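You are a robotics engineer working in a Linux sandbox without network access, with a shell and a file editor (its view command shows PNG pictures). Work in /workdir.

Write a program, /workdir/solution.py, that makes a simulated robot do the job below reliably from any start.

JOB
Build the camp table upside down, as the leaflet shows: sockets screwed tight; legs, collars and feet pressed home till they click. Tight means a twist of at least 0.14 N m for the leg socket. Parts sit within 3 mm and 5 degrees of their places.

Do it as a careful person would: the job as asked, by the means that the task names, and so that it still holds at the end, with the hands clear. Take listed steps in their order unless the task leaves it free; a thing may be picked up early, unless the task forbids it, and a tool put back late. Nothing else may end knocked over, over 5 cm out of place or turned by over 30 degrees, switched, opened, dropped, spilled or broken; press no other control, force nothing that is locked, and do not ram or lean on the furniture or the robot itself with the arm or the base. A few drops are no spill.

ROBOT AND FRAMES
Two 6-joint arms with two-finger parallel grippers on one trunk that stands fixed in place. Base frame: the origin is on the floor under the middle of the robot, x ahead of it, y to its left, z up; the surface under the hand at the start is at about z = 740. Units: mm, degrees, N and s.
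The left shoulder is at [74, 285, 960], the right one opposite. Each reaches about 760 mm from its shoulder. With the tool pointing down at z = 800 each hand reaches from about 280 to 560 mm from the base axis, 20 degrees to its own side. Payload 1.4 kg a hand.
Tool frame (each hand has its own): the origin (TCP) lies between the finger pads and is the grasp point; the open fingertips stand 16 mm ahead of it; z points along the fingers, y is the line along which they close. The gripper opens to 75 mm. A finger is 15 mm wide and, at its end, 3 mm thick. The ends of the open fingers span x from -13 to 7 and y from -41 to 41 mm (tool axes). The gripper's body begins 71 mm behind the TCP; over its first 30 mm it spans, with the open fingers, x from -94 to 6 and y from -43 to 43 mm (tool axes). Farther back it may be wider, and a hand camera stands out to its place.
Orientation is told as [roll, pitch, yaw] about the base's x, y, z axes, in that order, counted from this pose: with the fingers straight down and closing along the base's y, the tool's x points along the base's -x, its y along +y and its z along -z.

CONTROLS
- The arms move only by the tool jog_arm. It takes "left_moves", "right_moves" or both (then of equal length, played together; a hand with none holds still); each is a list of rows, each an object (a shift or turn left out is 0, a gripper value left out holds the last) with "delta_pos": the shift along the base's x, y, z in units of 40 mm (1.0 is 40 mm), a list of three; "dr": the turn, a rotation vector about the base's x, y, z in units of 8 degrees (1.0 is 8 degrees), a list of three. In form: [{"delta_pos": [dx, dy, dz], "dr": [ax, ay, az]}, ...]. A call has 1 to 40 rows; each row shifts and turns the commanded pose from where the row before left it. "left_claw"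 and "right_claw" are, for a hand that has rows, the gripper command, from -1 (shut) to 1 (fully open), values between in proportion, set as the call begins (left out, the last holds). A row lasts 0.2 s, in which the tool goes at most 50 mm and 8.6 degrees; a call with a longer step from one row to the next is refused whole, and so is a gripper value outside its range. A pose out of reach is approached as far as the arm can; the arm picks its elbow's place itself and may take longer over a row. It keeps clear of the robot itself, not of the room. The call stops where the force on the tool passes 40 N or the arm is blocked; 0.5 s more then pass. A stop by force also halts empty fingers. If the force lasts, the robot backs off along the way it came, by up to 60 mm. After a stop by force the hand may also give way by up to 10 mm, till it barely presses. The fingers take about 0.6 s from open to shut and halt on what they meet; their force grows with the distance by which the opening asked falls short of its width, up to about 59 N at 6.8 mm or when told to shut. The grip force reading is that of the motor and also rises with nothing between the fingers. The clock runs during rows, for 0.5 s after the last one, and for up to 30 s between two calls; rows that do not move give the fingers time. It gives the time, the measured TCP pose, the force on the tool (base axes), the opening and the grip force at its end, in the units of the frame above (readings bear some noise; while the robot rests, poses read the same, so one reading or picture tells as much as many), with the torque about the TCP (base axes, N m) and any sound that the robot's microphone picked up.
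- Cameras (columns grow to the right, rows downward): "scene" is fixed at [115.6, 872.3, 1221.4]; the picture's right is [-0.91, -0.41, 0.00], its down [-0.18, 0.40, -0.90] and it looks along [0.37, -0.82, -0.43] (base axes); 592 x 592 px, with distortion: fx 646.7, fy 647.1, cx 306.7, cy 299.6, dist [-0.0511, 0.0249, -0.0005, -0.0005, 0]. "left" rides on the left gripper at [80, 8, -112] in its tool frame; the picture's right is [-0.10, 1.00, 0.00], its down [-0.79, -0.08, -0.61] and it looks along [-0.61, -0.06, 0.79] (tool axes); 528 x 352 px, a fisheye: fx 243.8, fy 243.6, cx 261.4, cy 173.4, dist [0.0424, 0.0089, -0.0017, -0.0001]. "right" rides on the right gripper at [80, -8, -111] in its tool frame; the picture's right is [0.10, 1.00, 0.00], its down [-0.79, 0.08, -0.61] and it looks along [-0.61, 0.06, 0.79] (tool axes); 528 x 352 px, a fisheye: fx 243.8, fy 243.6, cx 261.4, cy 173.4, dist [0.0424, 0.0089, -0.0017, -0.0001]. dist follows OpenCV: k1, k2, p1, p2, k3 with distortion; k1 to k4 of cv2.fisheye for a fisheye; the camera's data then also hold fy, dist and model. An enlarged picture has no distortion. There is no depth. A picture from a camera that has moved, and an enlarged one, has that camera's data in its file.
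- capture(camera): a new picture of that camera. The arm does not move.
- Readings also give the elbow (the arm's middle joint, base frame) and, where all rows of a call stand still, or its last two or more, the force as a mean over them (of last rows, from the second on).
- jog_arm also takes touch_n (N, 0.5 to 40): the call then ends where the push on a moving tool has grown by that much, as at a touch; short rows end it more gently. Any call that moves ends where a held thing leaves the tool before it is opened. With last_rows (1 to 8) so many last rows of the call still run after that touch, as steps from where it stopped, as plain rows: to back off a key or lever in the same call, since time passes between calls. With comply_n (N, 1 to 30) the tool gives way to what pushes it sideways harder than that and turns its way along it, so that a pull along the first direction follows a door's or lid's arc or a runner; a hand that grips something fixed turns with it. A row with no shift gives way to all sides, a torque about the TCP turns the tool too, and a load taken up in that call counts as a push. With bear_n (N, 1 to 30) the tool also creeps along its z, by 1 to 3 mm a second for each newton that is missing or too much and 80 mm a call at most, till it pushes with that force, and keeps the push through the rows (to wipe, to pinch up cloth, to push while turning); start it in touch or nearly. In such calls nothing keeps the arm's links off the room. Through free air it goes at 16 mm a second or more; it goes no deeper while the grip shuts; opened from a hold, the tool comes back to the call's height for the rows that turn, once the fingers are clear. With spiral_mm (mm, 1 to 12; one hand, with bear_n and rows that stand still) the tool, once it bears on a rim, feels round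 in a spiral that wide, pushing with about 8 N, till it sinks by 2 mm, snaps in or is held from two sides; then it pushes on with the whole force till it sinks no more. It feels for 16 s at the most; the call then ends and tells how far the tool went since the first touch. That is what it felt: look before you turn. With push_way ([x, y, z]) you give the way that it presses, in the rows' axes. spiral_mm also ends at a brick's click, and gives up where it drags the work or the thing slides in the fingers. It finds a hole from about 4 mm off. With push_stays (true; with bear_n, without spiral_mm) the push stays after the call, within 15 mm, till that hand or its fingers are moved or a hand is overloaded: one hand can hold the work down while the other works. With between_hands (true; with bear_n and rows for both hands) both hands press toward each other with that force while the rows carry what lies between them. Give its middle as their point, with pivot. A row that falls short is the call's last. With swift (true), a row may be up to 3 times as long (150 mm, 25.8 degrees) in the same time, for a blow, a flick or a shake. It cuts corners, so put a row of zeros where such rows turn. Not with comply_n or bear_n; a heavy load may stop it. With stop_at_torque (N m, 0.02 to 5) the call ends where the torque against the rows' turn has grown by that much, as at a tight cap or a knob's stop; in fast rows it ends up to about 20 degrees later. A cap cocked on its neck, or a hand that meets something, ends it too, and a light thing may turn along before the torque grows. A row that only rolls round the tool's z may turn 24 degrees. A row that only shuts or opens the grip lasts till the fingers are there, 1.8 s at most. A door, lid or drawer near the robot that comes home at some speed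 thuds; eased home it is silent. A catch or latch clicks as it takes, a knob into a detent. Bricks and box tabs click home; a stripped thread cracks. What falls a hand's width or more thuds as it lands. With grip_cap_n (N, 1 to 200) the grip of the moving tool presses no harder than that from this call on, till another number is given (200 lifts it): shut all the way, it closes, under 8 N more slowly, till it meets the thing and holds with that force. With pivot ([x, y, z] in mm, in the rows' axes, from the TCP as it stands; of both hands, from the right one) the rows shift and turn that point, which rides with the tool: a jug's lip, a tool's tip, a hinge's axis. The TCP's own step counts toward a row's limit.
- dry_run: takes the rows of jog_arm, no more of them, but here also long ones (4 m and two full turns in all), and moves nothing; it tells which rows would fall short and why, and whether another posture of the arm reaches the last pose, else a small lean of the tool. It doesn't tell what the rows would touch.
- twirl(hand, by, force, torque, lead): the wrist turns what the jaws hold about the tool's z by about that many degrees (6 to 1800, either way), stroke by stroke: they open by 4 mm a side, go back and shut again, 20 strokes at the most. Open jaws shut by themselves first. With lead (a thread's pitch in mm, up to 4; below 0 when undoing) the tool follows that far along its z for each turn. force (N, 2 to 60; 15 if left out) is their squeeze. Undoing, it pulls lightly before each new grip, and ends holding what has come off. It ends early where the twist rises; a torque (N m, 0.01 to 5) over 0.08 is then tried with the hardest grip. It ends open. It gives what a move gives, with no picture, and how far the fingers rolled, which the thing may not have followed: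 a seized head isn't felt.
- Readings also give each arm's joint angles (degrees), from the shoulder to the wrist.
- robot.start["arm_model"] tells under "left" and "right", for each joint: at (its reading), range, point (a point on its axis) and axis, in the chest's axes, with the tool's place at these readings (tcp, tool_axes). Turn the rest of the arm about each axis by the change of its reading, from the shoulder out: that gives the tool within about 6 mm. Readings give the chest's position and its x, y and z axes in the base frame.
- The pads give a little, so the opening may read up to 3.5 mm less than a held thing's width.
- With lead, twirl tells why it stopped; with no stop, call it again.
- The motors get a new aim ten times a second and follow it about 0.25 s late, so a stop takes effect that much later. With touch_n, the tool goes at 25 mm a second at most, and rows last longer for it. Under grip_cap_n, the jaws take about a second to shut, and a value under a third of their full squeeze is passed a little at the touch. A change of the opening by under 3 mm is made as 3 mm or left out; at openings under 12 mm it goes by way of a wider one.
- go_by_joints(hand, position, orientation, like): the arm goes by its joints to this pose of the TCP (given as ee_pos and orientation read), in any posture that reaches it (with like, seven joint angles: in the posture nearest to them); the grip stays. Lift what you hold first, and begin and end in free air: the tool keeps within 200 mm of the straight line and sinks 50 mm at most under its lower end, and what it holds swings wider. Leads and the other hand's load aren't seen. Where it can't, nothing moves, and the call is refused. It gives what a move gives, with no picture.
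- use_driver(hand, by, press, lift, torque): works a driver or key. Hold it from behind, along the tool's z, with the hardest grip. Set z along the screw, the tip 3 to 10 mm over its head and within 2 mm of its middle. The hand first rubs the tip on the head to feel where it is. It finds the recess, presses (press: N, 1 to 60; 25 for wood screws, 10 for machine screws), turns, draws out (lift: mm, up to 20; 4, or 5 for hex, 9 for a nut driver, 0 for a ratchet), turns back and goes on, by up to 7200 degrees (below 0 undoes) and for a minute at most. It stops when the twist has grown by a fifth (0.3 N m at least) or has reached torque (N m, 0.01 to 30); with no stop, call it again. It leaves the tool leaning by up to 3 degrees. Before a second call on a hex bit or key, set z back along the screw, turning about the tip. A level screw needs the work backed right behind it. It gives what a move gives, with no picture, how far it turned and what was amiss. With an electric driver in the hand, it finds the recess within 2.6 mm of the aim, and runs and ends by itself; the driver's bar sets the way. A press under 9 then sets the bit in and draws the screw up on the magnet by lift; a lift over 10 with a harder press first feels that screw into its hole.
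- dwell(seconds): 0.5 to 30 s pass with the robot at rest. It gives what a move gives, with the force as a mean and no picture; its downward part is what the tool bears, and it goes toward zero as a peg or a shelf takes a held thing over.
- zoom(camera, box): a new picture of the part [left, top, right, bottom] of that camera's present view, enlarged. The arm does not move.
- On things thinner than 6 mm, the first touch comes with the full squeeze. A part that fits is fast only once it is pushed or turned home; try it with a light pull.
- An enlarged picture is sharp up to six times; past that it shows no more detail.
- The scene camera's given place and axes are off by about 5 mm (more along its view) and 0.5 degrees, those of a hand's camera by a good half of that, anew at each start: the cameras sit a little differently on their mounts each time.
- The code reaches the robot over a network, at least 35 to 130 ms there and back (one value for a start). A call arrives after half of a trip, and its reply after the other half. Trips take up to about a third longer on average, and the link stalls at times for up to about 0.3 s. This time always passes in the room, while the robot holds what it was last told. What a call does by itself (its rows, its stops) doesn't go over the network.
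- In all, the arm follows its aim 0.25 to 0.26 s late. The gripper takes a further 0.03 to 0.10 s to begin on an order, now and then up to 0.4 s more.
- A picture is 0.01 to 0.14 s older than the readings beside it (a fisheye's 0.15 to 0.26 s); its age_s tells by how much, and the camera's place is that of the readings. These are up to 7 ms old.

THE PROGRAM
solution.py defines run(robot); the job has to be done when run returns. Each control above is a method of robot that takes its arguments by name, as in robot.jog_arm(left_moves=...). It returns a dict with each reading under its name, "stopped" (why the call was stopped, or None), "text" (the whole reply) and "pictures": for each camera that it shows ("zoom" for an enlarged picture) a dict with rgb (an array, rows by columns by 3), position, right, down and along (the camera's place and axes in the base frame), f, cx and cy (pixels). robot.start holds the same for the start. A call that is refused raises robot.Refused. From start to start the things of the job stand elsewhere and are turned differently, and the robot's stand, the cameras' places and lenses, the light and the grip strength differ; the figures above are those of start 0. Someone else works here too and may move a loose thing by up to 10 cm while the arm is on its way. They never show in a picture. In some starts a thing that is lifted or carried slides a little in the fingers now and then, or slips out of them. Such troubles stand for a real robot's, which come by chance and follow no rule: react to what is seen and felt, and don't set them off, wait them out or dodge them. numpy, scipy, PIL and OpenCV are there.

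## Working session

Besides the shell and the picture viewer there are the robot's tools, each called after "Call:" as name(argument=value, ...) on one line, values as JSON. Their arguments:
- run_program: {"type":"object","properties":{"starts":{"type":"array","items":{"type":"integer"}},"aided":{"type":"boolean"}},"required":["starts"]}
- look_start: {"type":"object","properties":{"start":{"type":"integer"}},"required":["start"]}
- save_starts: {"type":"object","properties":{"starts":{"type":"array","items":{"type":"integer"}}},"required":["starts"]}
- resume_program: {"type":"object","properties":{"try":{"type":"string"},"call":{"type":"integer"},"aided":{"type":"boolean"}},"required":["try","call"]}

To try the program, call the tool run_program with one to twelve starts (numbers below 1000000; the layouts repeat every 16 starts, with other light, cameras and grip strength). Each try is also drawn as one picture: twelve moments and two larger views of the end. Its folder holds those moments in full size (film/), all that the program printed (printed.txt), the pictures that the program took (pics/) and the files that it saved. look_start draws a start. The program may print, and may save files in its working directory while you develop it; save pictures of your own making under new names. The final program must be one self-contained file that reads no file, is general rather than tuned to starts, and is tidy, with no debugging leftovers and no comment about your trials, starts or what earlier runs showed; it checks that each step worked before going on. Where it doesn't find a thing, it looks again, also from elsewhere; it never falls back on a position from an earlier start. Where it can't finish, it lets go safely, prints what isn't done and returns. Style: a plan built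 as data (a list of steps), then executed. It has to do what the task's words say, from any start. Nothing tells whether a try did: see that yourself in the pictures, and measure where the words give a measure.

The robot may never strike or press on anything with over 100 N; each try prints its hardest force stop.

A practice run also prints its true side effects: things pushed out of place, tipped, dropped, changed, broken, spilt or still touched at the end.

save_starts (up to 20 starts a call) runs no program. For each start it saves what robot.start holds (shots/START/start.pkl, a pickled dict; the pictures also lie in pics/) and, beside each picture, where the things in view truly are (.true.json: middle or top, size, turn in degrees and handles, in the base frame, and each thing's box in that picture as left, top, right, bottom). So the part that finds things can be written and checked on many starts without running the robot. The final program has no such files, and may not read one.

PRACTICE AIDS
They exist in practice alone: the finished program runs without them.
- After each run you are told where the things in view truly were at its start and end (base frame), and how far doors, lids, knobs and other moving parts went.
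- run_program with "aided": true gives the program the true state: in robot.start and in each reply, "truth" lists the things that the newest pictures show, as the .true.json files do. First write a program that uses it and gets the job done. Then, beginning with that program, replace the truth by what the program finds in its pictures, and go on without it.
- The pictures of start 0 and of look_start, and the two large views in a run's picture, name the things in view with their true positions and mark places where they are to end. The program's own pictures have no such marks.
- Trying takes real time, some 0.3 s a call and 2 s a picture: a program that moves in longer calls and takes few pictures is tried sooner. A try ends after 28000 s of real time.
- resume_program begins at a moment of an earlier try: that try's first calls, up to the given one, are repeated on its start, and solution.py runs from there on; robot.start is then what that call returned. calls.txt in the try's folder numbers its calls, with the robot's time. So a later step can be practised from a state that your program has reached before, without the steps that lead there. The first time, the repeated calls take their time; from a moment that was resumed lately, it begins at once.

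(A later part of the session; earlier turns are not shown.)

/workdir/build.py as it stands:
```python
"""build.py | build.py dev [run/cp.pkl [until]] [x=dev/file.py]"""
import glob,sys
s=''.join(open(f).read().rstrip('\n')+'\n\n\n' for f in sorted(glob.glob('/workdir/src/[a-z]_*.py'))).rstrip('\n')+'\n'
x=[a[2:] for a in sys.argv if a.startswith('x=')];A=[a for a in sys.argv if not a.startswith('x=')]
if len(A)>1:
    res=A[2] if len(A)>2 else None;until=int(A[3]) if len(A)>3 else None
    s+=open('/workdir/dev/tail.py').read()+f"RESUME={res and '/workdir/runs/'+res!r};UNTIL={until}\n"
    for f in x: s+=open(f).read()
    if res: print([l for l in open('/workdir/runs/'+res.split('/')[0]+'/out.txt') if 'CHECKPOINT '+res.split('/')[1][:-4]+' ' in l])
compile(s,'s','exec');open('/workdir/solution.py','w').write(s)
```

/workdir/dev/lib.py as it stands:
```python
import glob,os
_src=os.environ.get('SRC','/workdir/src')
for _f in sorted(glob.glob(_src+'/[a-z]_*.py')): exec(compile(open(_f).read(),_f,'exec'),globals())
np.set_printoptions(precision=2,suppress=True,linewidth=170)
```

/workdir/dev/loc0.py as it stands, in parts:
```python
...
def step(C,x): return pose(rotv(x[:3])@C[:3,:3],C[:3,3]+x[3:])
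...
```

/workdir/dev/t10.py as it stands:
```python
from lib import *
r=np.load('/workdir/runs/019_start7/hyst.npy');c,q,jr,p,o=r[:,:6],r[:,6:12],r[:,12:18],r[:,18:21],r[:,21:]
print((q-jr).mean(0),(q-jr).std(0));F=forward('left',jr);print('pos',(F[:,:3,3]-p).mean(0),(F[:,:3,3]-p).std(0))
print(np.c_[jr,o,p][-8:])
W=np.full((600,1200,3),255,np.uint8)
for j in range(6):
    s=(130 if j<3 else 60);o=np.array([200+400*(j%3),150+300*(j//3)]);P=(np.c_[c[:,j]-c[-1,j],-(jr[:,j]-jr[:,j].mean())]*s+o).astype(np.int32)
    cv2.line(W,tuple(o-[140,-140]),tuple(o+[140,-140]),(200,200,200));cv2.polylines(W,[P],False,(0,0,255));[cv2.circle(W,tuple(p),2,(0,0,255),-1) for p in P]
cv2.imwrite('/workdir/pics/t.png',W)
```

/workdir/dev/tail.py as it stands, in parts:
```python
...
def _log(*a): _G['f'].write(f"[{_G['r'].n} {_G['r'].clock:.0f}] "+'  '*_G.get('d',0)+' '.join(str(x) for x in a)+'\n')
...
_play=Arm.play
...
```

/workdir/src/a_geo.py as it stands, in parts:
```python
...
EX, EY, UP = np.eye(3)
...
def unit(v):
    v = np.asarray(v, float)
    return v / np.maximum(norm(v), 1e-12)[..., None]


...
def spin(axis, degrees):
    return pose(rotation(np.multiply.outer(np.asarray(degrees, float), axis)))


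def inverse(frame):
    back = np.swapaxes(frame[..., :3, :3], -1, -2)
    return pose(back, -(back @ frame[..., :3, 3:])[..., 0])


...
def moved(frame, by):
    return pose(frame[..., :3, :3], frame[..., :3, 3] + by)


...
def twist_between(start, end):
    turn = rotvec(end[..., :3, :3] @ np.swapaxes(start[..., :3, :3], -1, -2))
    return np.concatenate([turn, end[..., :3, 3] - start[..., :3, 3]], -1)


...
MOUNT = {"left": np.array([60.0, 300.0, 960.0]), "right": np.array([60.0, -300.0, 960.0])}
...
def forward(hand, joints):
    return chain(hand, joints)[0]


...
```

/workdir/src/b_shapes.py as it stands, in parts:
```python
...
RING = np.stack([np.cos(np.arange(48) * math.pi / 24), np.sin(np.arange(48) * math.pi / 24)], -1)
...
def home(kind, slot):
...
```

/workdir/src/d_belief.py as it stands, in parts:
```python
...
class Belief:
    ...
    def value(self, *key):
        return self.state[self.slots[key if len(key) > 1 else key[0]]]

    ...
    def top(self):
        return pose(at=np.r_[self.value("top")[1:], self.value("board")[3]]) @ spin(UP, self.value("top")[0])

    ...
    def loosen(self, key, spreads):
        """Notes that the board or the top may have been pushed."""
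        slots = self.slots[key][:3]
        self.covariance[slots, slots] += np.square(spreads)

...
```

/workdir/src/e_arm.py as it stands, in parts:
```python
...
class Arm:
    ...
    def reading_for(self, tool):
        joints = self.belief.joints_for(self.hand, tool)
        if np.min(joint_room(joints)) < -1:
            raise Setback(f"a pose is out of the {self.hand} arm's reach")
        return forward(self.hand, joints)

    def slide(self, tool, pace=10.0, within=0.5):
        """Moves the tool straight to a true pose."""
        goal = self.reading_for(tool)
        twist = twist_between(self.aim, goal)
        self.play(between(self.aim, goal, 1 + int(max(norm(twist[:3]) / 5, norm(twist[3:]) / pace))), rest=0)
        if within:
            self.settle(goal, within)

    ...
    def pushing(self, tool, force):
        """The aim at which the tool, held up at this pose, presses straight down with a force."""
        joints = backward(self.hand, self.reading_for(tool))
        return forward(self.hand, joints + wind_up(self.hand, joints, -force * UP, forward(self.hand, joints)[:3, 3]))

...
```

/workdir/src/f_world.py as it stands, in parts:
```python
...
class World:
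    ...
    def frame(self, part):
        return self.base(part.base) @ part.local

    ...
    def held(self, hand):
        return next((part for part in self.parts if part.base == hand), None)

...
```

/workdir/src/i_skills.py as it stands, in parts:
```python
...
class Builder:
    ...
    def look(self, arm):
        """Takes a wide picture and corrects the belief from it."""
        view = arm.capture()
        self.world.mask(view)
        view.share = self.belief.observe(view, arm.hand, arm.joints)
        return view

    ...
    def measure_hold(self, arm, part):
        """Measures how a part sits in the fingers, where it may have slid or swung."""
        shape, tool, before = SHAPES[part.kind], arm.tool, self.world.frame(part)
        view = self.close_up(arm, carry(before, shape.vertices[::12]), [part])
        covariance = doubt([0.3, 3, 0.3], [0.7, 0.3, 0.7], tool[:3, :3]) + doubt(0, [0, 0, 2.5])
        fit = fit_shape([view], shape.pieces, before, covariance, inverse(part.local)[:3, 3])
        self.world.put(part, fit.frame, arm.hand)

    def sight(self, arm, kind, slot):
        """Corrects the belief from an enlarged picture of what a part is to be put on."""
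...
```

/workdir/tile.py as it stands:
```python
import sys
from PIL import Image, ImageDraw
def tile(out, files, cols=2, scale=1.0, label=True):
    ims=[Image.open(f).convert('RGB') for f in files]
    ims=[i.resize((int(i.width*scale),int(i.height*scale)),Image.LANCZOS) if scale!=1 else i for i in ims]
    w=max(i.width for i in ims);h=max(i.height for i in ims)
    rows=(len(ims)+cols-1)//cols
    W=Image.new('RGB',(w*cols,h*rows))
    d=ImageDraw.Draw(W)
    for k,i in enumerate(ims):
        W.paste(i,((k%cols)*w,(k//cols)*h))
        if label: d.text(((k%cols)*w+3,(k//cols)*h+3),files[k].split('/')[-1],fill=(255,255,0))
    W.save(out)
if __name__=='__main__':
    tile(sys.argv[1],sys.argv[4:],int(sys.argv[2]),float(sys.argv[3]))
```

View /workdir/pics/t.png

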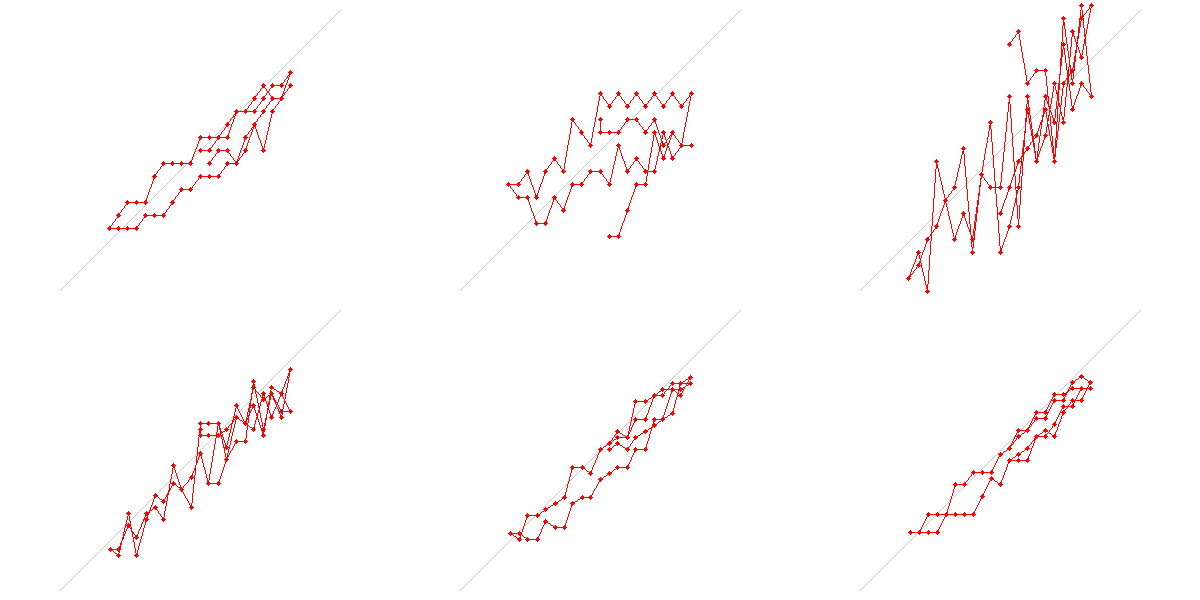

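```bash
cd /workdir/dev; cat >> t10.py <<'EOF'
C=forward('left',c);e=p-C[:,:3,3];T=C[0]
out=unit((T[:3,3]-MOUNT['left'])*[1,1,0]);A=np.c_[out,np.cross(UP,out),UP]
print(np.round((e@A).T[:,8:48],1));print(np.diff(e@A,axis=0)[:58].std(0)/2**.5)
EOF
python t10.py | tail -8
```

```text
 [ 20.9  60.9  57.2  26.8  89.5  -2.3   1.1 -35.1 -23.7 618.2  87.  804. ]]
[[ 0.   1.3  0.9 -0.2 -0.1 -0.7 -1.  -1.1 -1.1 -1.4 -0.7 -1.3 -0.8 -1.1 -1.4 -1.5 -2.1 -2.3 -0.4 -1.8 -0.1 -1.2 -0.4 -0.4 -1.1 -0.8 -0.5  0.7  0.9 -0.1  0.4  0.3 -0.4
   1.1  0.7  1.   1.5  1.3  1.   0.4]
 [-0.8 -1.3 -1.5 -1.2 -0.9 -0.4 -0.8 -2.  -1.7 -2.1 -2.  -2.6 -2.4 -2.6 -3.2 -3.8 -3.6 -2.3 -2.7 -3.1 -3.4 -3.3 -2.8 -1.8 -1.5 -1.5 -2.  -1.6 -0.6 -0.9 -0.5 -0.7 -0.7
   0.1 -0.2  0.2 -0.2 -0.7  1.4 -0.3]
 [-1.7 -1.2 -1.7 -3.3 -5.1 -4.8 -5.4 -5.3 -7.2 -6.8 -5.1 -7.  -7.8 -8.8 -7.8 -7.9 -9.1 -9.  -6.8 -9.1 -7.6 -9.1 -8.  -5.2 -6.8 -5.1 -4.7 -3.  -2.7 -4.2 -3.6 -2.9 -3.9
  -1.1 -2.3 -0.9  0.6 -0.2 -0.4 -1.5]]
[0.52 0.47 0.89]
```

```bash
cd /workdir; cat > dev/x1.py <<'EOF'
def _exp(self,steps):
    arm=self.arms['left'];part=self.world.held('left');step=steps[0];travel=12
    place=inverse(self.belief.top)@self.world.frame(part);place=home('socket',1)@spin(UP,np.degrees(np.arctan2(place[1,0],place[0,0])))
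    for F,off in [(1.5,(0,0)),(1.5,(2.5,0)),(1.5,(-2.5,0)),(1.5,(0,2.5)),(3,(0,0)),(3,(2.5,0)),(3,(-2.5,0)),(3,(0,-2.5))]:
        tool=self.belief.top@place@inverse(part.local);ahead=unit(np.cross(tool[:3,1],UP));A=np.c_[ahead,np.cross(UP,ahead),UP];t0=tool
        tool=moved(tool,A@(*off,0));top0=self.belief.value('top').copy()
        arm.slide(moved(tool,(travel+5)*UP),within=1.2);P=lambda:(arm.tool[:3,3]-t0[:3,3])@A
        _log('F',F,'OFFSET',off,'at',P())
        _play(arm,[arm.pushing(moved(tool,UP*(travel-k/2)),F*k/4) for k in range(5)],rest=0);_log('  touch',P(),'F',np.array(arm.reply['left_force']),'tilt',twist_between(tool,arm.tool)[:3])
        for r in (2,3,4,5,6):
            if P()[2]<travel-4.5: break
            _play(arm,[arm.pushing(moved(tool,A@(r*c,r*s,travel-2)),F) for c,s in RING[::5]],rest=0);_log('  r',r,P(),'F',np.array(arm.reply['left_force']),'tilt',twist_between(tool,arm.tool)[:3])
        _play(arm,[arm.reading_for(moved(arm.tool,UP*k)) for k in (0,5,10,18,26)]);arm.slide(moved(t0,30*UP),within=0)
        self.belief.loosen('top',[1,3,3]);self.look(arm);self.measure_hold(arm,part);self.sight(arm,step.kind,step.slot);_log('  TOP moved',self.belief.value('top')-top0)
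Builder.build=_exp
EOF
python build.py dev 017_start7/ckA.pkl x=dev/x1.py
```

```text
['[22 120]         CHECKPOINT ckA pics 5 cpu 4\n']
```

Call:
resume_program(try="runs/017_start7", call=83)

```text
start 7: the program ran to its end; ended at 242 s after 91 calls; force stops 0; side effects: ct socket is still touched; picture: runs/020_start7/film.png
truly, at the start (base frame, mm): long brace middle [535.0, 335.0, 763.0], turned 0.0 degrees; short brace middle [535.0, 219.0, 763.0], turned 0.0 degrees; long brace middle [535.0, 277.0, 763.0], turned 0.0 degrees; short brace middle [535.0, 161.0, 763.0], turned 0.0 degrees; leg socket middle [565.0, -507.0, 754.0], turned 122.0 degrees; table leg middle [650.0, -262.0, 831.0], turned -90.0 degrees; lock collar middle [492.0, -247.0, 757.0], turned 143.0 degrees; rubber foot middle [542.0, -251.0, 762.0], turned -130.0 degrees; leg socket middle [341.0, -123.0, 760.0], turned -165.0 degrees; table leg middle [650.0, -319.0, 831.0], turned -90.0 degrees; lock collar middle [378.0, -238.0, 757.0], turned -111.0 degrees; rubber foot middle [617.0, -314.0, 762.0], turned 3.0 degrees; leg socket middle [356.0, -310.0, 754.0], turned 74.0 degrees; table leg middle [650.0, -376.0, 831.0], turned -90.0 degrees; lock collar middle [486.0, -398.0, 757.0], turned -3.0 degrees; rubber foot middle [565.0, -376.0, 762.0], turned -90.0 degrees
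truly, at the end (base frame, mm): long brace middle [535.0, 335.0, 763.0], turned 0.0 degrees; short brace middle [535.0, 219.0, 763.0], turned 0.0 degrees; long brace middle [535.0, 277.0, 763.0], turned 0.0 degrees; short brace middle [535.0, 161.0, 763.0], turned 0.0 degrees; leg socket middle [565.0, -507.0, 754.0], turned 122.0 degrees; table leg middle [650.0, -262.0, 831.0], turned -90.0 degrees; lock collar middle [492.0, -247.0, 757.0], turned 143.0 degrees; rubber foot middle [542.0, -251.0, 762.0], turned -130.0 degrees; leg socket middle [595.0, 92.0, 786.0], turned -128.0 degrees; table leg middle [650.0, -319.0, 831.0], turned -90.0 degrees; lock collar middle [378.0, -238.0, 757.0], turned -111.0 degrees; rubber foot middle [617.0, -314.0, 762.0], turned 3.0 degrees; leg socket middle [356.0, -310.0, 754.0], turned 74.0 degrees; table leg middle [650.0, -376.0, 831.0], turned -90.0 degrees; lock collar middle [486.0, -398.0, 757.0], turned -3.0 degrees; rubber foot middle [565.0, -376.0, 762.0], turned -90.0 degrees
```

```bash
cd /workdir; dev/o 020_start7 | grep -v -e sight | cut -d']' -f2-
```

```text
 F 1.5 OFFSET (0, 0) at [ 0.1 0.9 16.3]
 touch [-2.1 1.3 8.4] F [-3. 0.3 0.7] tilt [ 0.1 0.3 -0. ]
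 r 2 [-2. 0.4 4.2] F [-3.6 1.2 -0.6] tilt [ 0.3 0.5 -0.1]
 fit socket [615.6 71.7 811.7] tilt 0.4 q0.97 n73 moved [-0.3 -1.1 0. 0.1 0.1 -0.2]
 TOP moved [ 1.5 -4.4 1.1]
 F 1.5 OFFSET (2.5, 0) at [ 2.8 0.8 16.8]
 touch [ 2.2 0.5 13. ] F [-6.2 2.4 3.7] tilt [ 0.1 -0.1 0.4]
 r 2 [ 3.7 -0.4 12.9] F [-6.2 2.6 3.4] tilt [ 0.1 -0. 0.4]
 r 3 [ 4.6 -0.5 13.1] F [-1.8 1.1 3.2] tilt [0.2 0. 0.4]
 r 4 [ 5.5 -0.7 13.1] F [-1.9 1.3 2.3] tilt [0.2 0. 0.4]
 r 5 [ 5.8 -1. 13.1] F [-1. 1.1 2.3] tilt [ 0.4 -0. 0.6]
 r 6 [ 7.5 -1.9 13.2] F [-2.4 1.7 2.4] tilt [ 0.4 -0. 0.7]
 fit socket [608.5 72.9 813.4] tilt 1.0 q0.97 n74 moved [-0. -0.1 0. -0.1 0. 0. ]
 TOP moved [-0.1 0.3 1.3]
 F 1.5 OFFSET (-2.5, 0) at [-2.2 0.3 16.5]
 touch [-4.3 -0.2 11.3] F [ 2. -0.6 0.7] tilt [0. 0.1 0. ]
 r 2 [-3.8 -0.5 8.7] F [-0.6 0.8 -0.5] tilt [0.1 0.4 0. ]
 r 3 [-5.7 0.2 5. ] F [-2.9 0.6 -0.6] tilt [0.5 0.9 0.1]
 fit socket [610.3 76.8 818.3] tilt 0.7 q0.96 n77 moved [-0.3 -1. 0. 0. 0.1 -0.2]
 TOP moved [ 2.4 -7. 4. ]
 F 1.5 OFFSET (0, 2.5) at [-0.6 1.9 17.2]
 touch [-1.2 1.9 13.4] F [-3.6 2.3 2.4] tilt [-0. -0.2 0.3]
 r 2 [-0. 2.6 13.5] F [-1.6 1.2 0.9] tilt [ 0.1 -0.1 0.4]
 r 3 [ 0.8 2.4 13.7] F [-2. 0.3 0.5] tilt [-0. -0. 0.3]
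 r 4 [ 1.5 2.9 13.7] F [-3.2 0.9 0.9] tilt [-0.1 0.1 0.4]
 r 5 [ 2.4 2.1 13.5] F [-1.3 0.4 0.6] tilt [-0. 0.2 0.5]
 r 6 [ 2.8 2.7 13.7] F [-2.1 -0.2 2. ] tilt [0.1 0.1 0.6]
 fit socket [600.6 84.1 823.6] tilt 0.5 q0.99 n75 moved [-0. -0.2 0. -0.1 0. -0.1]
 TOP moved [-0.1 -0.6 -1. ]
 F 3 OFFSET (0, 0) at [ 0.2 -0.1 16.7]
 touch [-1.3 -0.6 12.8] F [1.1 0.2 4. ] tilt [ 0.2 0. -0.4]
 r 2 [-0.8 -0.4 12.6] F [-2.4 0.3 3.5] tilt [ 0.2 0.2 -0.5]
 r 3 [-0.5 0.3 12.8] F [-2.9 0.4 2.8] tilt [ 0.2 0.1 -0.3]
 r 4 [ 0.1 -1.4 12.4] F [-2.2 0.5 3.8] tilt [ 0.4 0.4 -0.3]
 r 5 [ 0.5 -1.6 12.4] F [-2.3 0.6 4.4] tilt [ 0.4 0.4 -0.4]
 r 6 [ 1.2 -1.2 12.4] F [-2.6 0.5 4.3] tilt [ 0.5 0.5 -0.3]
 fit socket [595.4 81.2 817.8] tilt 0.7 q0.97 n75 moved [-0. -0. 0. -0.1 0. 0.1]
 TOP moved [0.1 0.5 2.2]
 F 3 OFFSET (2.5, 0) at [ 2.3 0.3 16.3]
 touch [ 1.4 -0.4 13.6] F [0.6 0.4 3.8] tilt [-0. -0.1 -0.1]
 r 2 [ 2. -0.5 13.4] F [-2.3 0.8 4.7] tilt [ 0.1 0.2 -0.1]
 r 3 [ 2.7 -0.4 13.1] F [-2. 1.2 4. ] tilt [ 0.2 0.4 -0.1]
 r 4 [ 3.3 -0.8 13. ] F [-2.4 0.9 2.7] tilt [ 0.1 0.5 -0.1]
 r 5 [ 3.7 -1.3 12.9] F [-5.1 2.9 5. ] tilt [ 0.2 0.7 -0.1]
 r 6 [ 4.9 0.2 12.8] F [-6.9 4. 5.3] tilt [0.4 0.5 0.2]
 fit socket [598.2 82.7 818.8] tilt 0.5 q0.98 n75 moved [-0. 0. 0. -0.1 0. 0. ]
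 TOP moved [-0.1 -0.1 -0.7]
 F 3 OFFSET (-2.5, 0) at [-3.1 -0.4 16.1]
 touch [-5.9 0.3 4.7] F [-0.9 0.3 0.2] tilt [0.2 1.1 0.1]
 fit socket [588.5 87.8 801.9] tilt 2.5 q0.77 n77 moved [-0.3 -1. -0. -0.5 0.2 -0.1]
 TOP moved [1. 0.3 2.7]
 CRASH File "solution.py", line 1956, in _exp
-t0[:3,3])@A
 ~~~~~~~~~^^^^^^^^^^^^^^^^^^^^^^^^^^^^^^^^^^^^^^
 File "solution.py", line 887, in slide
 self.settle(goal, within)
 ~~~~~~~~~~~^^^^^^^^^^^^^^
 File "solution.py", line 858, in settle
 raise Setback(f"something is in the {self.hand} hand's way")
<run_path>.Setback: something is in the left hand's way

 END pics 21 cpu 9
```

```bash
cd /workdir; W=150 dev/o 015_start3 149 240 all | grep -v -e settle -e ' = ' -e ease -e slide| cut -d']' -f2- ;  python tile.py pics/t.png 3 0.8 runs/015_start3/dbg/015[23]*.jpg runs/015_start3/dbg/0138*.jpg runs/015_start0/dbg/038[78]*.jpg runs/015_start0/dbg/0366*.jpg
```

```text
 insert left <socket left None> Step(kind='socket', slot=1, action='screw') S[567.2 144.9 754.5]t0
 hover left <socket left None> S[567.2 144.9 754.5]t0 top
 obs l 0.79 tool/top moved [-0.2 -0.1 -0. -0.8 -1.2 -0.9] top [ 1.5 485.9 12.4] board [ 1.6 485.9 14.3 750. ]
 measure_hold left <socket left None>
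 fit socket [565.6 151.2 816.9] tilt 0.5 q0.80 n62 moved [-0. -0. -0. -0.1 0.2 -2.2]
 sight left socket 1
 obs l zoom 0.00 tool/top moved [0. 0. 0. 0. 0. 0.] top [ 1.5 485.9 12.4] board [ 1.6 485.9 14.3 750. ]
 lower [567.4 151.3 795.5] 4.14
 . lower [566.4 150.8 804.7] lag [ 0.2 -0.1 -0.3 1. 0.4 0.5] F [-0.5 0.6 1.1] Mz -0.01 w 23.1
 . lower [567.7 150.7 804.5] lag [ 0.2 0.2 -0.4 -0.3 0.5 -4.3] F [-1.9 -1.1 1. ] Mz 0.01 w 23.1
 . lower [568.2 150.4 804.2] lag [ 0.5 0.2 -0.4 -0.7 0.8 -8.9] F [-3.1 -0.5 3.2] Mz -0.02 w 23.1
 . lower [569.1 149.1 803.6] lag [ 1.4 0.4 -0.2 -1.5 2.1 -12.9] F [-4.8 0.3 2.6] Mz -0.02 w 23.1
 lower [567.3 152.9 795.5] 4.14
 . lower [566.4 152.2 804.6] lag [-0.1 -0.6 0. 0.9 0.6 1.3] F [-4.7 -0.7 1.8] Mz -0.03 w 23.1
 . lower [568.1 153.3 804.6] lag [ 0. -0.3 -0. -0.8 -0.5 -3.6] F [-2.8 -0.6 1.5] Mz 0.04 w 23.1
 . lower [567.7 151.4 804.6] lag [ 0.4 -0.2 0.2 -0.2 1.4 -8.6] F [ 3.6 1.9 -0.2] Mz -0.01 w 23.1
 . lower [568.4 152.9 803.4] lag [ 0.9 -0.2 0.1 -0.9 -0.1 -12.3] F [-1.8 0.4 3.3] Mz -0.04 w 23.1
 lower [567.4 149.7 795.5] 4.14
 . lower [569. 149.7 809.9] lag [-0.1 0.5 -0.1 -1.5 -0. -4.9] F [-0.7 0.2 0.5] Mz 0.01 w 23.1
 . lower [568.4 149.7 804.2] lag [ 0.5 0.2 -0.1 -1. -0.1 -4.2] F [-5.8 -0.4 0.8] Mz 0.01 w 23.1
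 . lower [568.8 150. 804.2] lag [ 0.4 0.3 -0. -1.3 -0.3 -8.8] F [-1. -0.3 2.2] Mz 0.03 w 23.1
 . lower [569.1 147.9 804.5] lag [ 0.9 0.5 0. -1.5 1.6 -13.6] F [1.6 0.4 1.2] Mz -0.02 w 23.1
 lower [565.8 151.2 795.5] 4.14
 . lower [567.3 151.2 809.6] lag [-0.2 0.4 0.1 -1.5 0. -6.1] F [-5.7 -1.6 1.2] Mz 0.01 w 23.1
 . lower [567.5 151.1 804.6] lag [-0.1 0.4 0.1 -1.6 0.2 -6.1] F [-3. -1.2 0.9] Mz 0.01 w 23.1
 . lower [568.5 151.3 804.1] lag [ 0.2 0.5 0. -2.6 -0. -10.5] F [-2.7 -0.6 1.3] Mz 0.02 w 23.1
 lower [569. 151.3 795.5] 4.14
 . lower [568.9 150.2 806.6] lag [-0.1 -0. 0. 0.1 1.1 -2.8] F [-6.1 0.5 0.2] Mz 0.02 w 23.1
 . lower [569.9 152. 804.2] lag [ 0.1 0.1 -0.1 -0.8 -0.7 -7.3] F [-0.4 0.8 2.5] Mz 0.03 w 23.1
 . lower [570.4 150. 804.1] lag [ 0.6 0.2 0. -1.2 1.3 -11.8] F [-0.3 0.8 2.5] Mz 0.0 w 23.1
 lower [567.3 154.5 795.5] 4.14
 . lower [567.3 154. 804.6] lag [ 0.2 -0.1 0.1 0. 0.4 -2.3] F [-3.2 -0.4 0.9] Mz 0.02 w 23.1
 . lower [568. 154.1 804. ] lag [ 0.2 -0.1 0.1 -0.6 0.3 -6.6] F [-5.8 -0.4 3. ] Mz 0.01 w 23.1
 . lower [568.5 153.9 803.8] lag [ 0.9 -0. 0.1 -1. 0.5 -10.8] F [-2.7 -0.4 2.7] Mz 0.01 w 23.1
 lower [567.5 148.1 795.5] 4.14
 . lower [567. 146.9 803.5] lag [ 0.4 -0.1 -0. 0.5 1.2 -0.7] F [ 0.2 0.8 -0.8] Mz -0.01 w 23.1
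 . lower [566.9 148.1 802.9] lag [ 0.4 -0.2 -0. 0.6 -0.1 -3.9] F [-3.2 0.3 1.4] Mz -0.03 w 23.1
 . lower [567.3 147.7 802.9] lag [ 0.6 -0.1 -0. 0.3 0.2 -7.1] F [-0.2 0.8 2.6] Mz -0.03 w 23.1
 . lower [567. 147.1 802.3] lag [ 0.8 -0.2 0.1 0.6 0.8 -9.6] F [-3.2 1.3 2.5] Mz 0.03 w 22.9
 . lower [567.1 146.9 801.9] lag [ 1.2 -0.3 0. 0.5 1. -11.9] F [-4.3 1.5 3. ] Mz -0.02 w 22.9
 . grip [567.2 146.8 802.7] lag [ 0.3 -0. 0. 0. 0.1 -0.8] F [ 0.9 0.4 -0.4] Mz -0.02 w 37.8
 . grip [565. 172.1 819. ] lag [ 0. -0.7 0.1 1.6 2.8 6.1] F [-0.3 -0.4 -0.5] Mz 0.01 w 37.8
 obs l 0.61 tool/top moved [-0.1 -0. 0.3 -2.3 2.2 -0.1] top [ 1.4 488.1 10.8] board [ 1.6 486.1 14.1 749.9]
 sight left leg 1
 obs l zoom 0.77 tool/top moved [-0. -0.3 0.1 -0.5 -0.2 -0. ] top [ 1.5 488.9 10.9] board [ 1.6 486.7 14. 750. ]
```

View /workdir/pics/t.png

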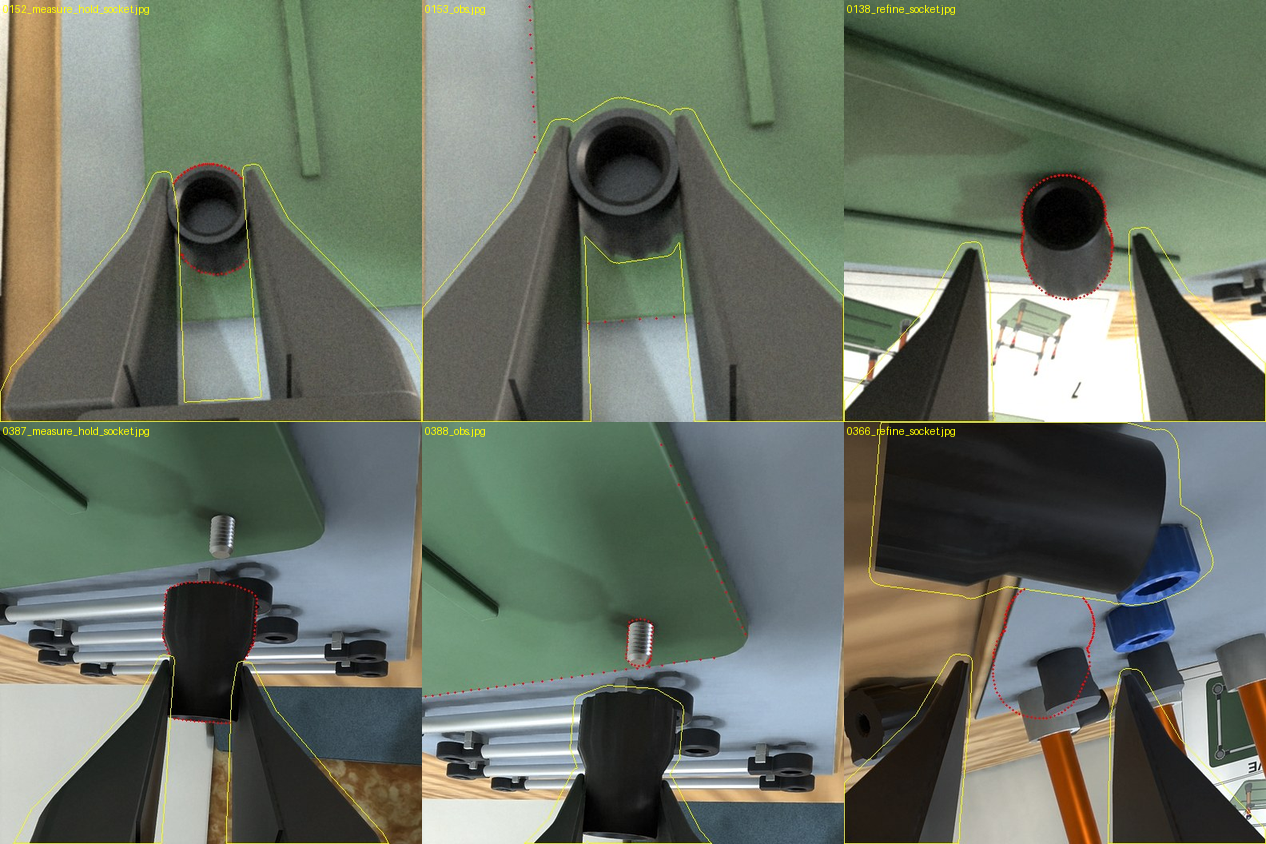

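```bash
cd /workdir; W=170 dev/o 015_start6 1284 1299 all | grep -v -e settle -e ' = ' | cut -d']' -f2- ; W=170 dev/o 015_start6 758 785 all | grep -v -e ' = ' -e settle | cut -d']' -f2-; dev/o 015_start0 27 117 | grep identify | awk '{print $NF}' | tr '\n' ' '; dev/o 015_start0 27 117 | grep -E 'q0.[5-9]' | cut -d']' -f2,4- ; python tile.py pics/t.png 3 0.8 runs/015_start6/dbg/1288*.jpg runs/015_start6/dbg/075[89]*.jpg
```

```text
 pick <socket board None> M(right ga60+ w24 [-8.2 0. 39.1] S[524.2 -65.7 754. ]t0)
 . grip [ 407.6 -207.9 811.5] lag [ 0.1 -0.1 -0.1 -0.6 2. 3.6] F [ 1.3 0.5 -0.1] Mz -0.03 w 38.3
 obs r 0.48 tool/top moved [-0.1 0.1 0. 0.5 -1. -0.5] top [-13.9 472.4 81.1] board [ -0.3 488.4 46.9 749. ]
 relocate right <socket board None>
 fit socket [ 409.7 -209.3 763.3] tilt 96.6 q0.92 n111 moved [-0.2 -0.2 1.7 0.3 -0.3 0.2]
 . grip [ 395.4 -196.1 769.7] lag [-0.1 -0. 0. -0.2 0. 0. ] F [ 1.4 -0.4 -0.5] Mz -0.04 w 22.9
 insert right <socket right None> Step(kind='socket', slot=0, action='screw') S[524.2 -65.7 754. ]t0
 hover right <socket right None> S[524.2 -65.7 754. ]t0 top
 . follow [ 424.5 -211. 823. ] lag [0. 0. 0. 0. 0. 0.] F [ 1.3 3.7 -1.3] Mz -0.05 w 0.0 stopped in row 4 (right hand): the held thing left the tool; the comman
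 SETBACK the right arm was stopped: stopped in row 4 (right hand): the held thing left the tool; the commanded pose is now the measured one
the right arm was stopped: stopped in row 4 (right hand): the held thing left the tool; the commanded pose is now the measured one
 END pics 360 cpu 162
 fit socket [408.5 219.8 814.6] tilt 0.7 q0.99 n76 moved [-0.2 0.3 0. 0. 0.2 -2. ]
 sight right socket 3
 obs r zoom 0.00 tool/top moved [-0. -0. 0. -0. -0. -0.] top [-13.7 466.1 80.3] board [ -0.3 488.6 46.4 748.6]
 lower [408.3 220.2 791.2] 4.01
 . lower [409.8 222.7 808.3] lag [-0.5 0.5 0. -1.6 -2.5 -8.6] F [ 0.5 -0.9 0.7] Mz 0.01 w 22.7
 . lower [410.6 221.2 802.4] lag [-0.4 0.3 0. -2.5 -1. -7.6] F [-1.8 -4. 1.2] Mz 0.01 w 22.7
 . lower [408.3 222. 796.6] lag [-0.3 0.3 -0.1 -0.1 -1.8 -6.8] F [-2.1 -3.7 1.9] Mz 0.04 w 22.7
 . lower [409.3 221.5 795.2] lag [-0.4 0.3 0. -1.1 -1.2 -8. ] F [0. 0.4 0.2] Mz 0.03 w 22.7
 . ease [409.3 221.5 795.5] lag [ 0. 0.2 0.3 0. 0. -0.3] F [0.8 1.3 0. ] Mz 0.01 w 22.7
 release right <socket right 3> [414.3 226.7 757.6] top
 . grip [410.4 220.7 795.8] lag [ 0.2 0.2 0.3 -1.1 0.8 -0.6] F [-0.1 0.6 -0.2] Mz 0.01 w 37.6
 . grip [ 297.4 345.4 1053.8] lag [ 0. 0.2 0. -0.8 -0.1 -1.4] F [ 0.1 0.1 -0.1] Mz 0.0 w 38.0
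 obs l 0.38 tool/top moved [-0.1 0.1 0. -2.3 -2.5 0.3] top [-13.9 466.4 81.8] board [ -0.3 488.6 46.7 748.4]
 sight left leg 3
 obs l zoom 0.30 tool/top moved [ 0. -0. 0.1 6. -0.6 -0.1] top [-14. 460.6 84. ] board [ -0.3 488.6 47.1 748.4]
 . slide [414.1 232.2 806.1] lag [ 0.1 0.3 -0.5 -4.6 -1.5 -9.5] F [1.5 0.5 7.6] Mz 0.02 w 38.0
 SETBACK something is in the left hand's way
something is in the left hand's way
 CHECKPOINT cp01 pics 233 cpu 138
 perform Step(kind='socket', slot=3, action='screw')
 survey [socket]
 screw Step(kind='socket', slot=3, action='screw')
q0.90 q0.59 q0.96 q0.78 q0.78 q0.95 q0.75 q0.14 q0.65 q0.65 q0.63 q0.46 q0.61 q0.90 q0.88 q0.45 q0.30 q0.23 q0.00 q0.45 q0.00 q0.37 q0.01 q0.44 q0.38 q0.41 q0.23 q0.22 q0.31 q0.19 q0.32 q0.66 q0.38 q0.55 q0.51 q0.41 q0.47 q0.00 q0.27 q0.00 q0.00 q0.03 q0.21 q0.66 q0.27 q0.23 q0.55 q0.42 q0.18 q0.19 q0.26 q0.07 q0.00 q0.00 q0.00 q0.08 q0.44 q0.33 q0.29 q0.16 q0.00 q0.00 q0.00 q0.26 q0.18 q0.23 q0.37 q0.15 q0.46 q0.47 q0.39 q0.43 q0.84  identify [ 514.4 -388.2 752.2] -> socket [ 523. -395.1 750.9] tilt 96 q0.90
 identify [ 558.8 -400.4 752.2] -> foot [ 576.7 -413.8 748.9] tilt 180 q0.59
 identify [ 466.4 -157.1 752.2] -> foot [ 468.2 -153.7 759.5] tilt 1 q0.96
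 identify [ 487.5 -327.9 752.2] -> foot [ 491.3 -328.4 759.5] tilt 1 q0.78
 identify [ 513.4 -280.7 752.2] -> foot [ 518. -278.9 759.3] tilt 1 q0.78
 identify [ 368.5 -225.7 752.2] -> socket [ 373.4 -220.2 761.4] tilt 97 q0.95
 identify [ 450.4 -311.4 752.2] -> collar [ 449.3 -310.2 753.1] tilt 0 q0.75
 identify [ 397.1 -327.8 752.2] -> collar [ 396.3 -325.9 753.2] tilt 0 q0.65
 identify [ 446.4 -216.2 752.2] -> collar [ 444.4 -216. 753.3] tilt 0 q0.65
 identify [ 377.7 -155.9 752.2] -> collar [ 377.3 -157.2 753.5] tilt 0 q0.63
 identify [ 565.8 -413. 752.3] -> foot [ 579.2 -413.2 749. ] tilt 1 q0.61
 identify [ 344. -384.1 752.3] -> socket [ 343.1 -372.3 759.2] tilt 72 q0.90
 identify [ 491.3 -408.2 752.3] -> socket [ 523.7 -395.2 751.9] tilt 97 q0.88
 identify [ 637.2 -307.2 752.7] -> foot [ 632.4 -302.1 749. ] tilt 0 q0.66
 identify [ 556.6 -343.9 752.7] -> foot [ 548.7 -328.3 762.9] tilt 17 q0.55
 identify [ 554.1 -283.5 752.7] -> foot [ 553.8 -269.9 759.8] tilt 85 q0.51
 identify [ 619.4 -295.5 752.9] -> foot [ 622.4 -293.2 748.8] tilt 85 q0.66
 identify [ 653.3 -225.2 752.9] -> foot [ 637.8 -205.1 749. ] tilt 85 q0.55
 identify [ 436.4 -369.9 753.3] -> socket [ 435.9 -351.6 763. ] tilt 96 q0.84
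```

View /workdir/pics/t.png

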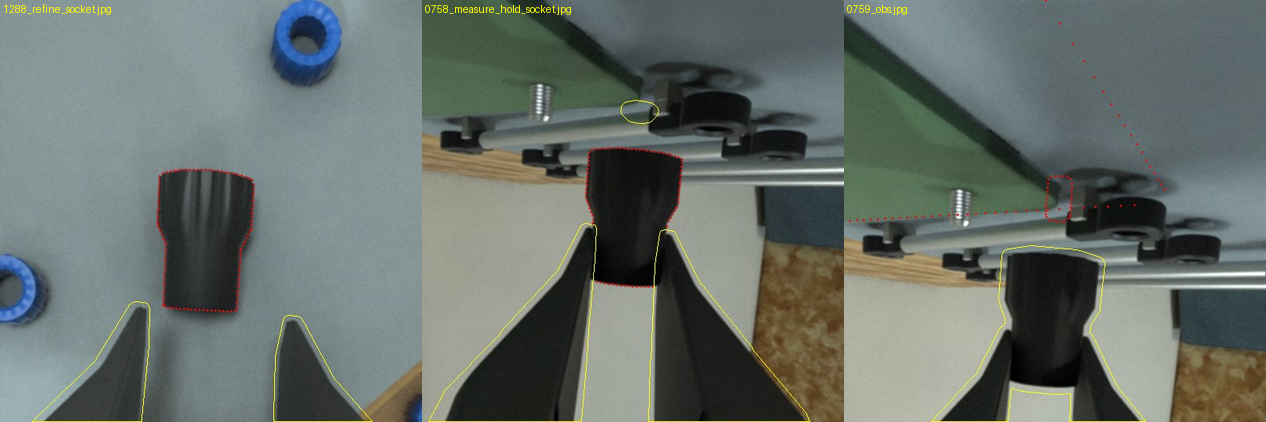

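```bash
cd /workdir; ls; wc -l src/*; cat build.py
```

```text
build.py
dev
pics
runs
shots
solution.py
src
start0
survey.py
tile.py
  185 src/a_geo.py
  124 src/b_shapes.py
  315 src/c_vision.py
  166 src/d_belief.py
  152 src/e_arm.py
  190 src/f_world.py
  318 src/g_plan.py
   65 src/h_find.py
  330 src/i_skills.py
 1845 total
"""build.py | build.py dev [run/cp.pkl [until]] [x=dev/file.py]"""
import glob,sys
s=''.join(open(f).read().rstrip('\n')+'\n\n\n' for f in sorted(glob.glob('/workdir/src/[a-z]_*.py'))).rstrip('\n')+'\n'
x=[a[2:] for a in sys.argv if a.startswith('x=')];A=[a for a in sys.argv if not a.startswith('x=')]
if len(A)>1:
    res=A[2] if len(A)>2 else None;until=int(A[3]) if len(A)>3 else None
    s+=open('/workdir/dev/tail.py').read()+f"RESUME={res and '/workdir/runs/'+res!r};UNTIL={until}\n"
    for f in x: s+=open(f).read()
    if res: print([l for l in open('/workdir/runs/'+res.split('/')[0]+'/out.txt') if 'CHECKPOINT '+res.split('/')[1][:-4]+' ' in l])
compile(s,'s','exec');open('/workdir/solution.py','w').write(s)
```

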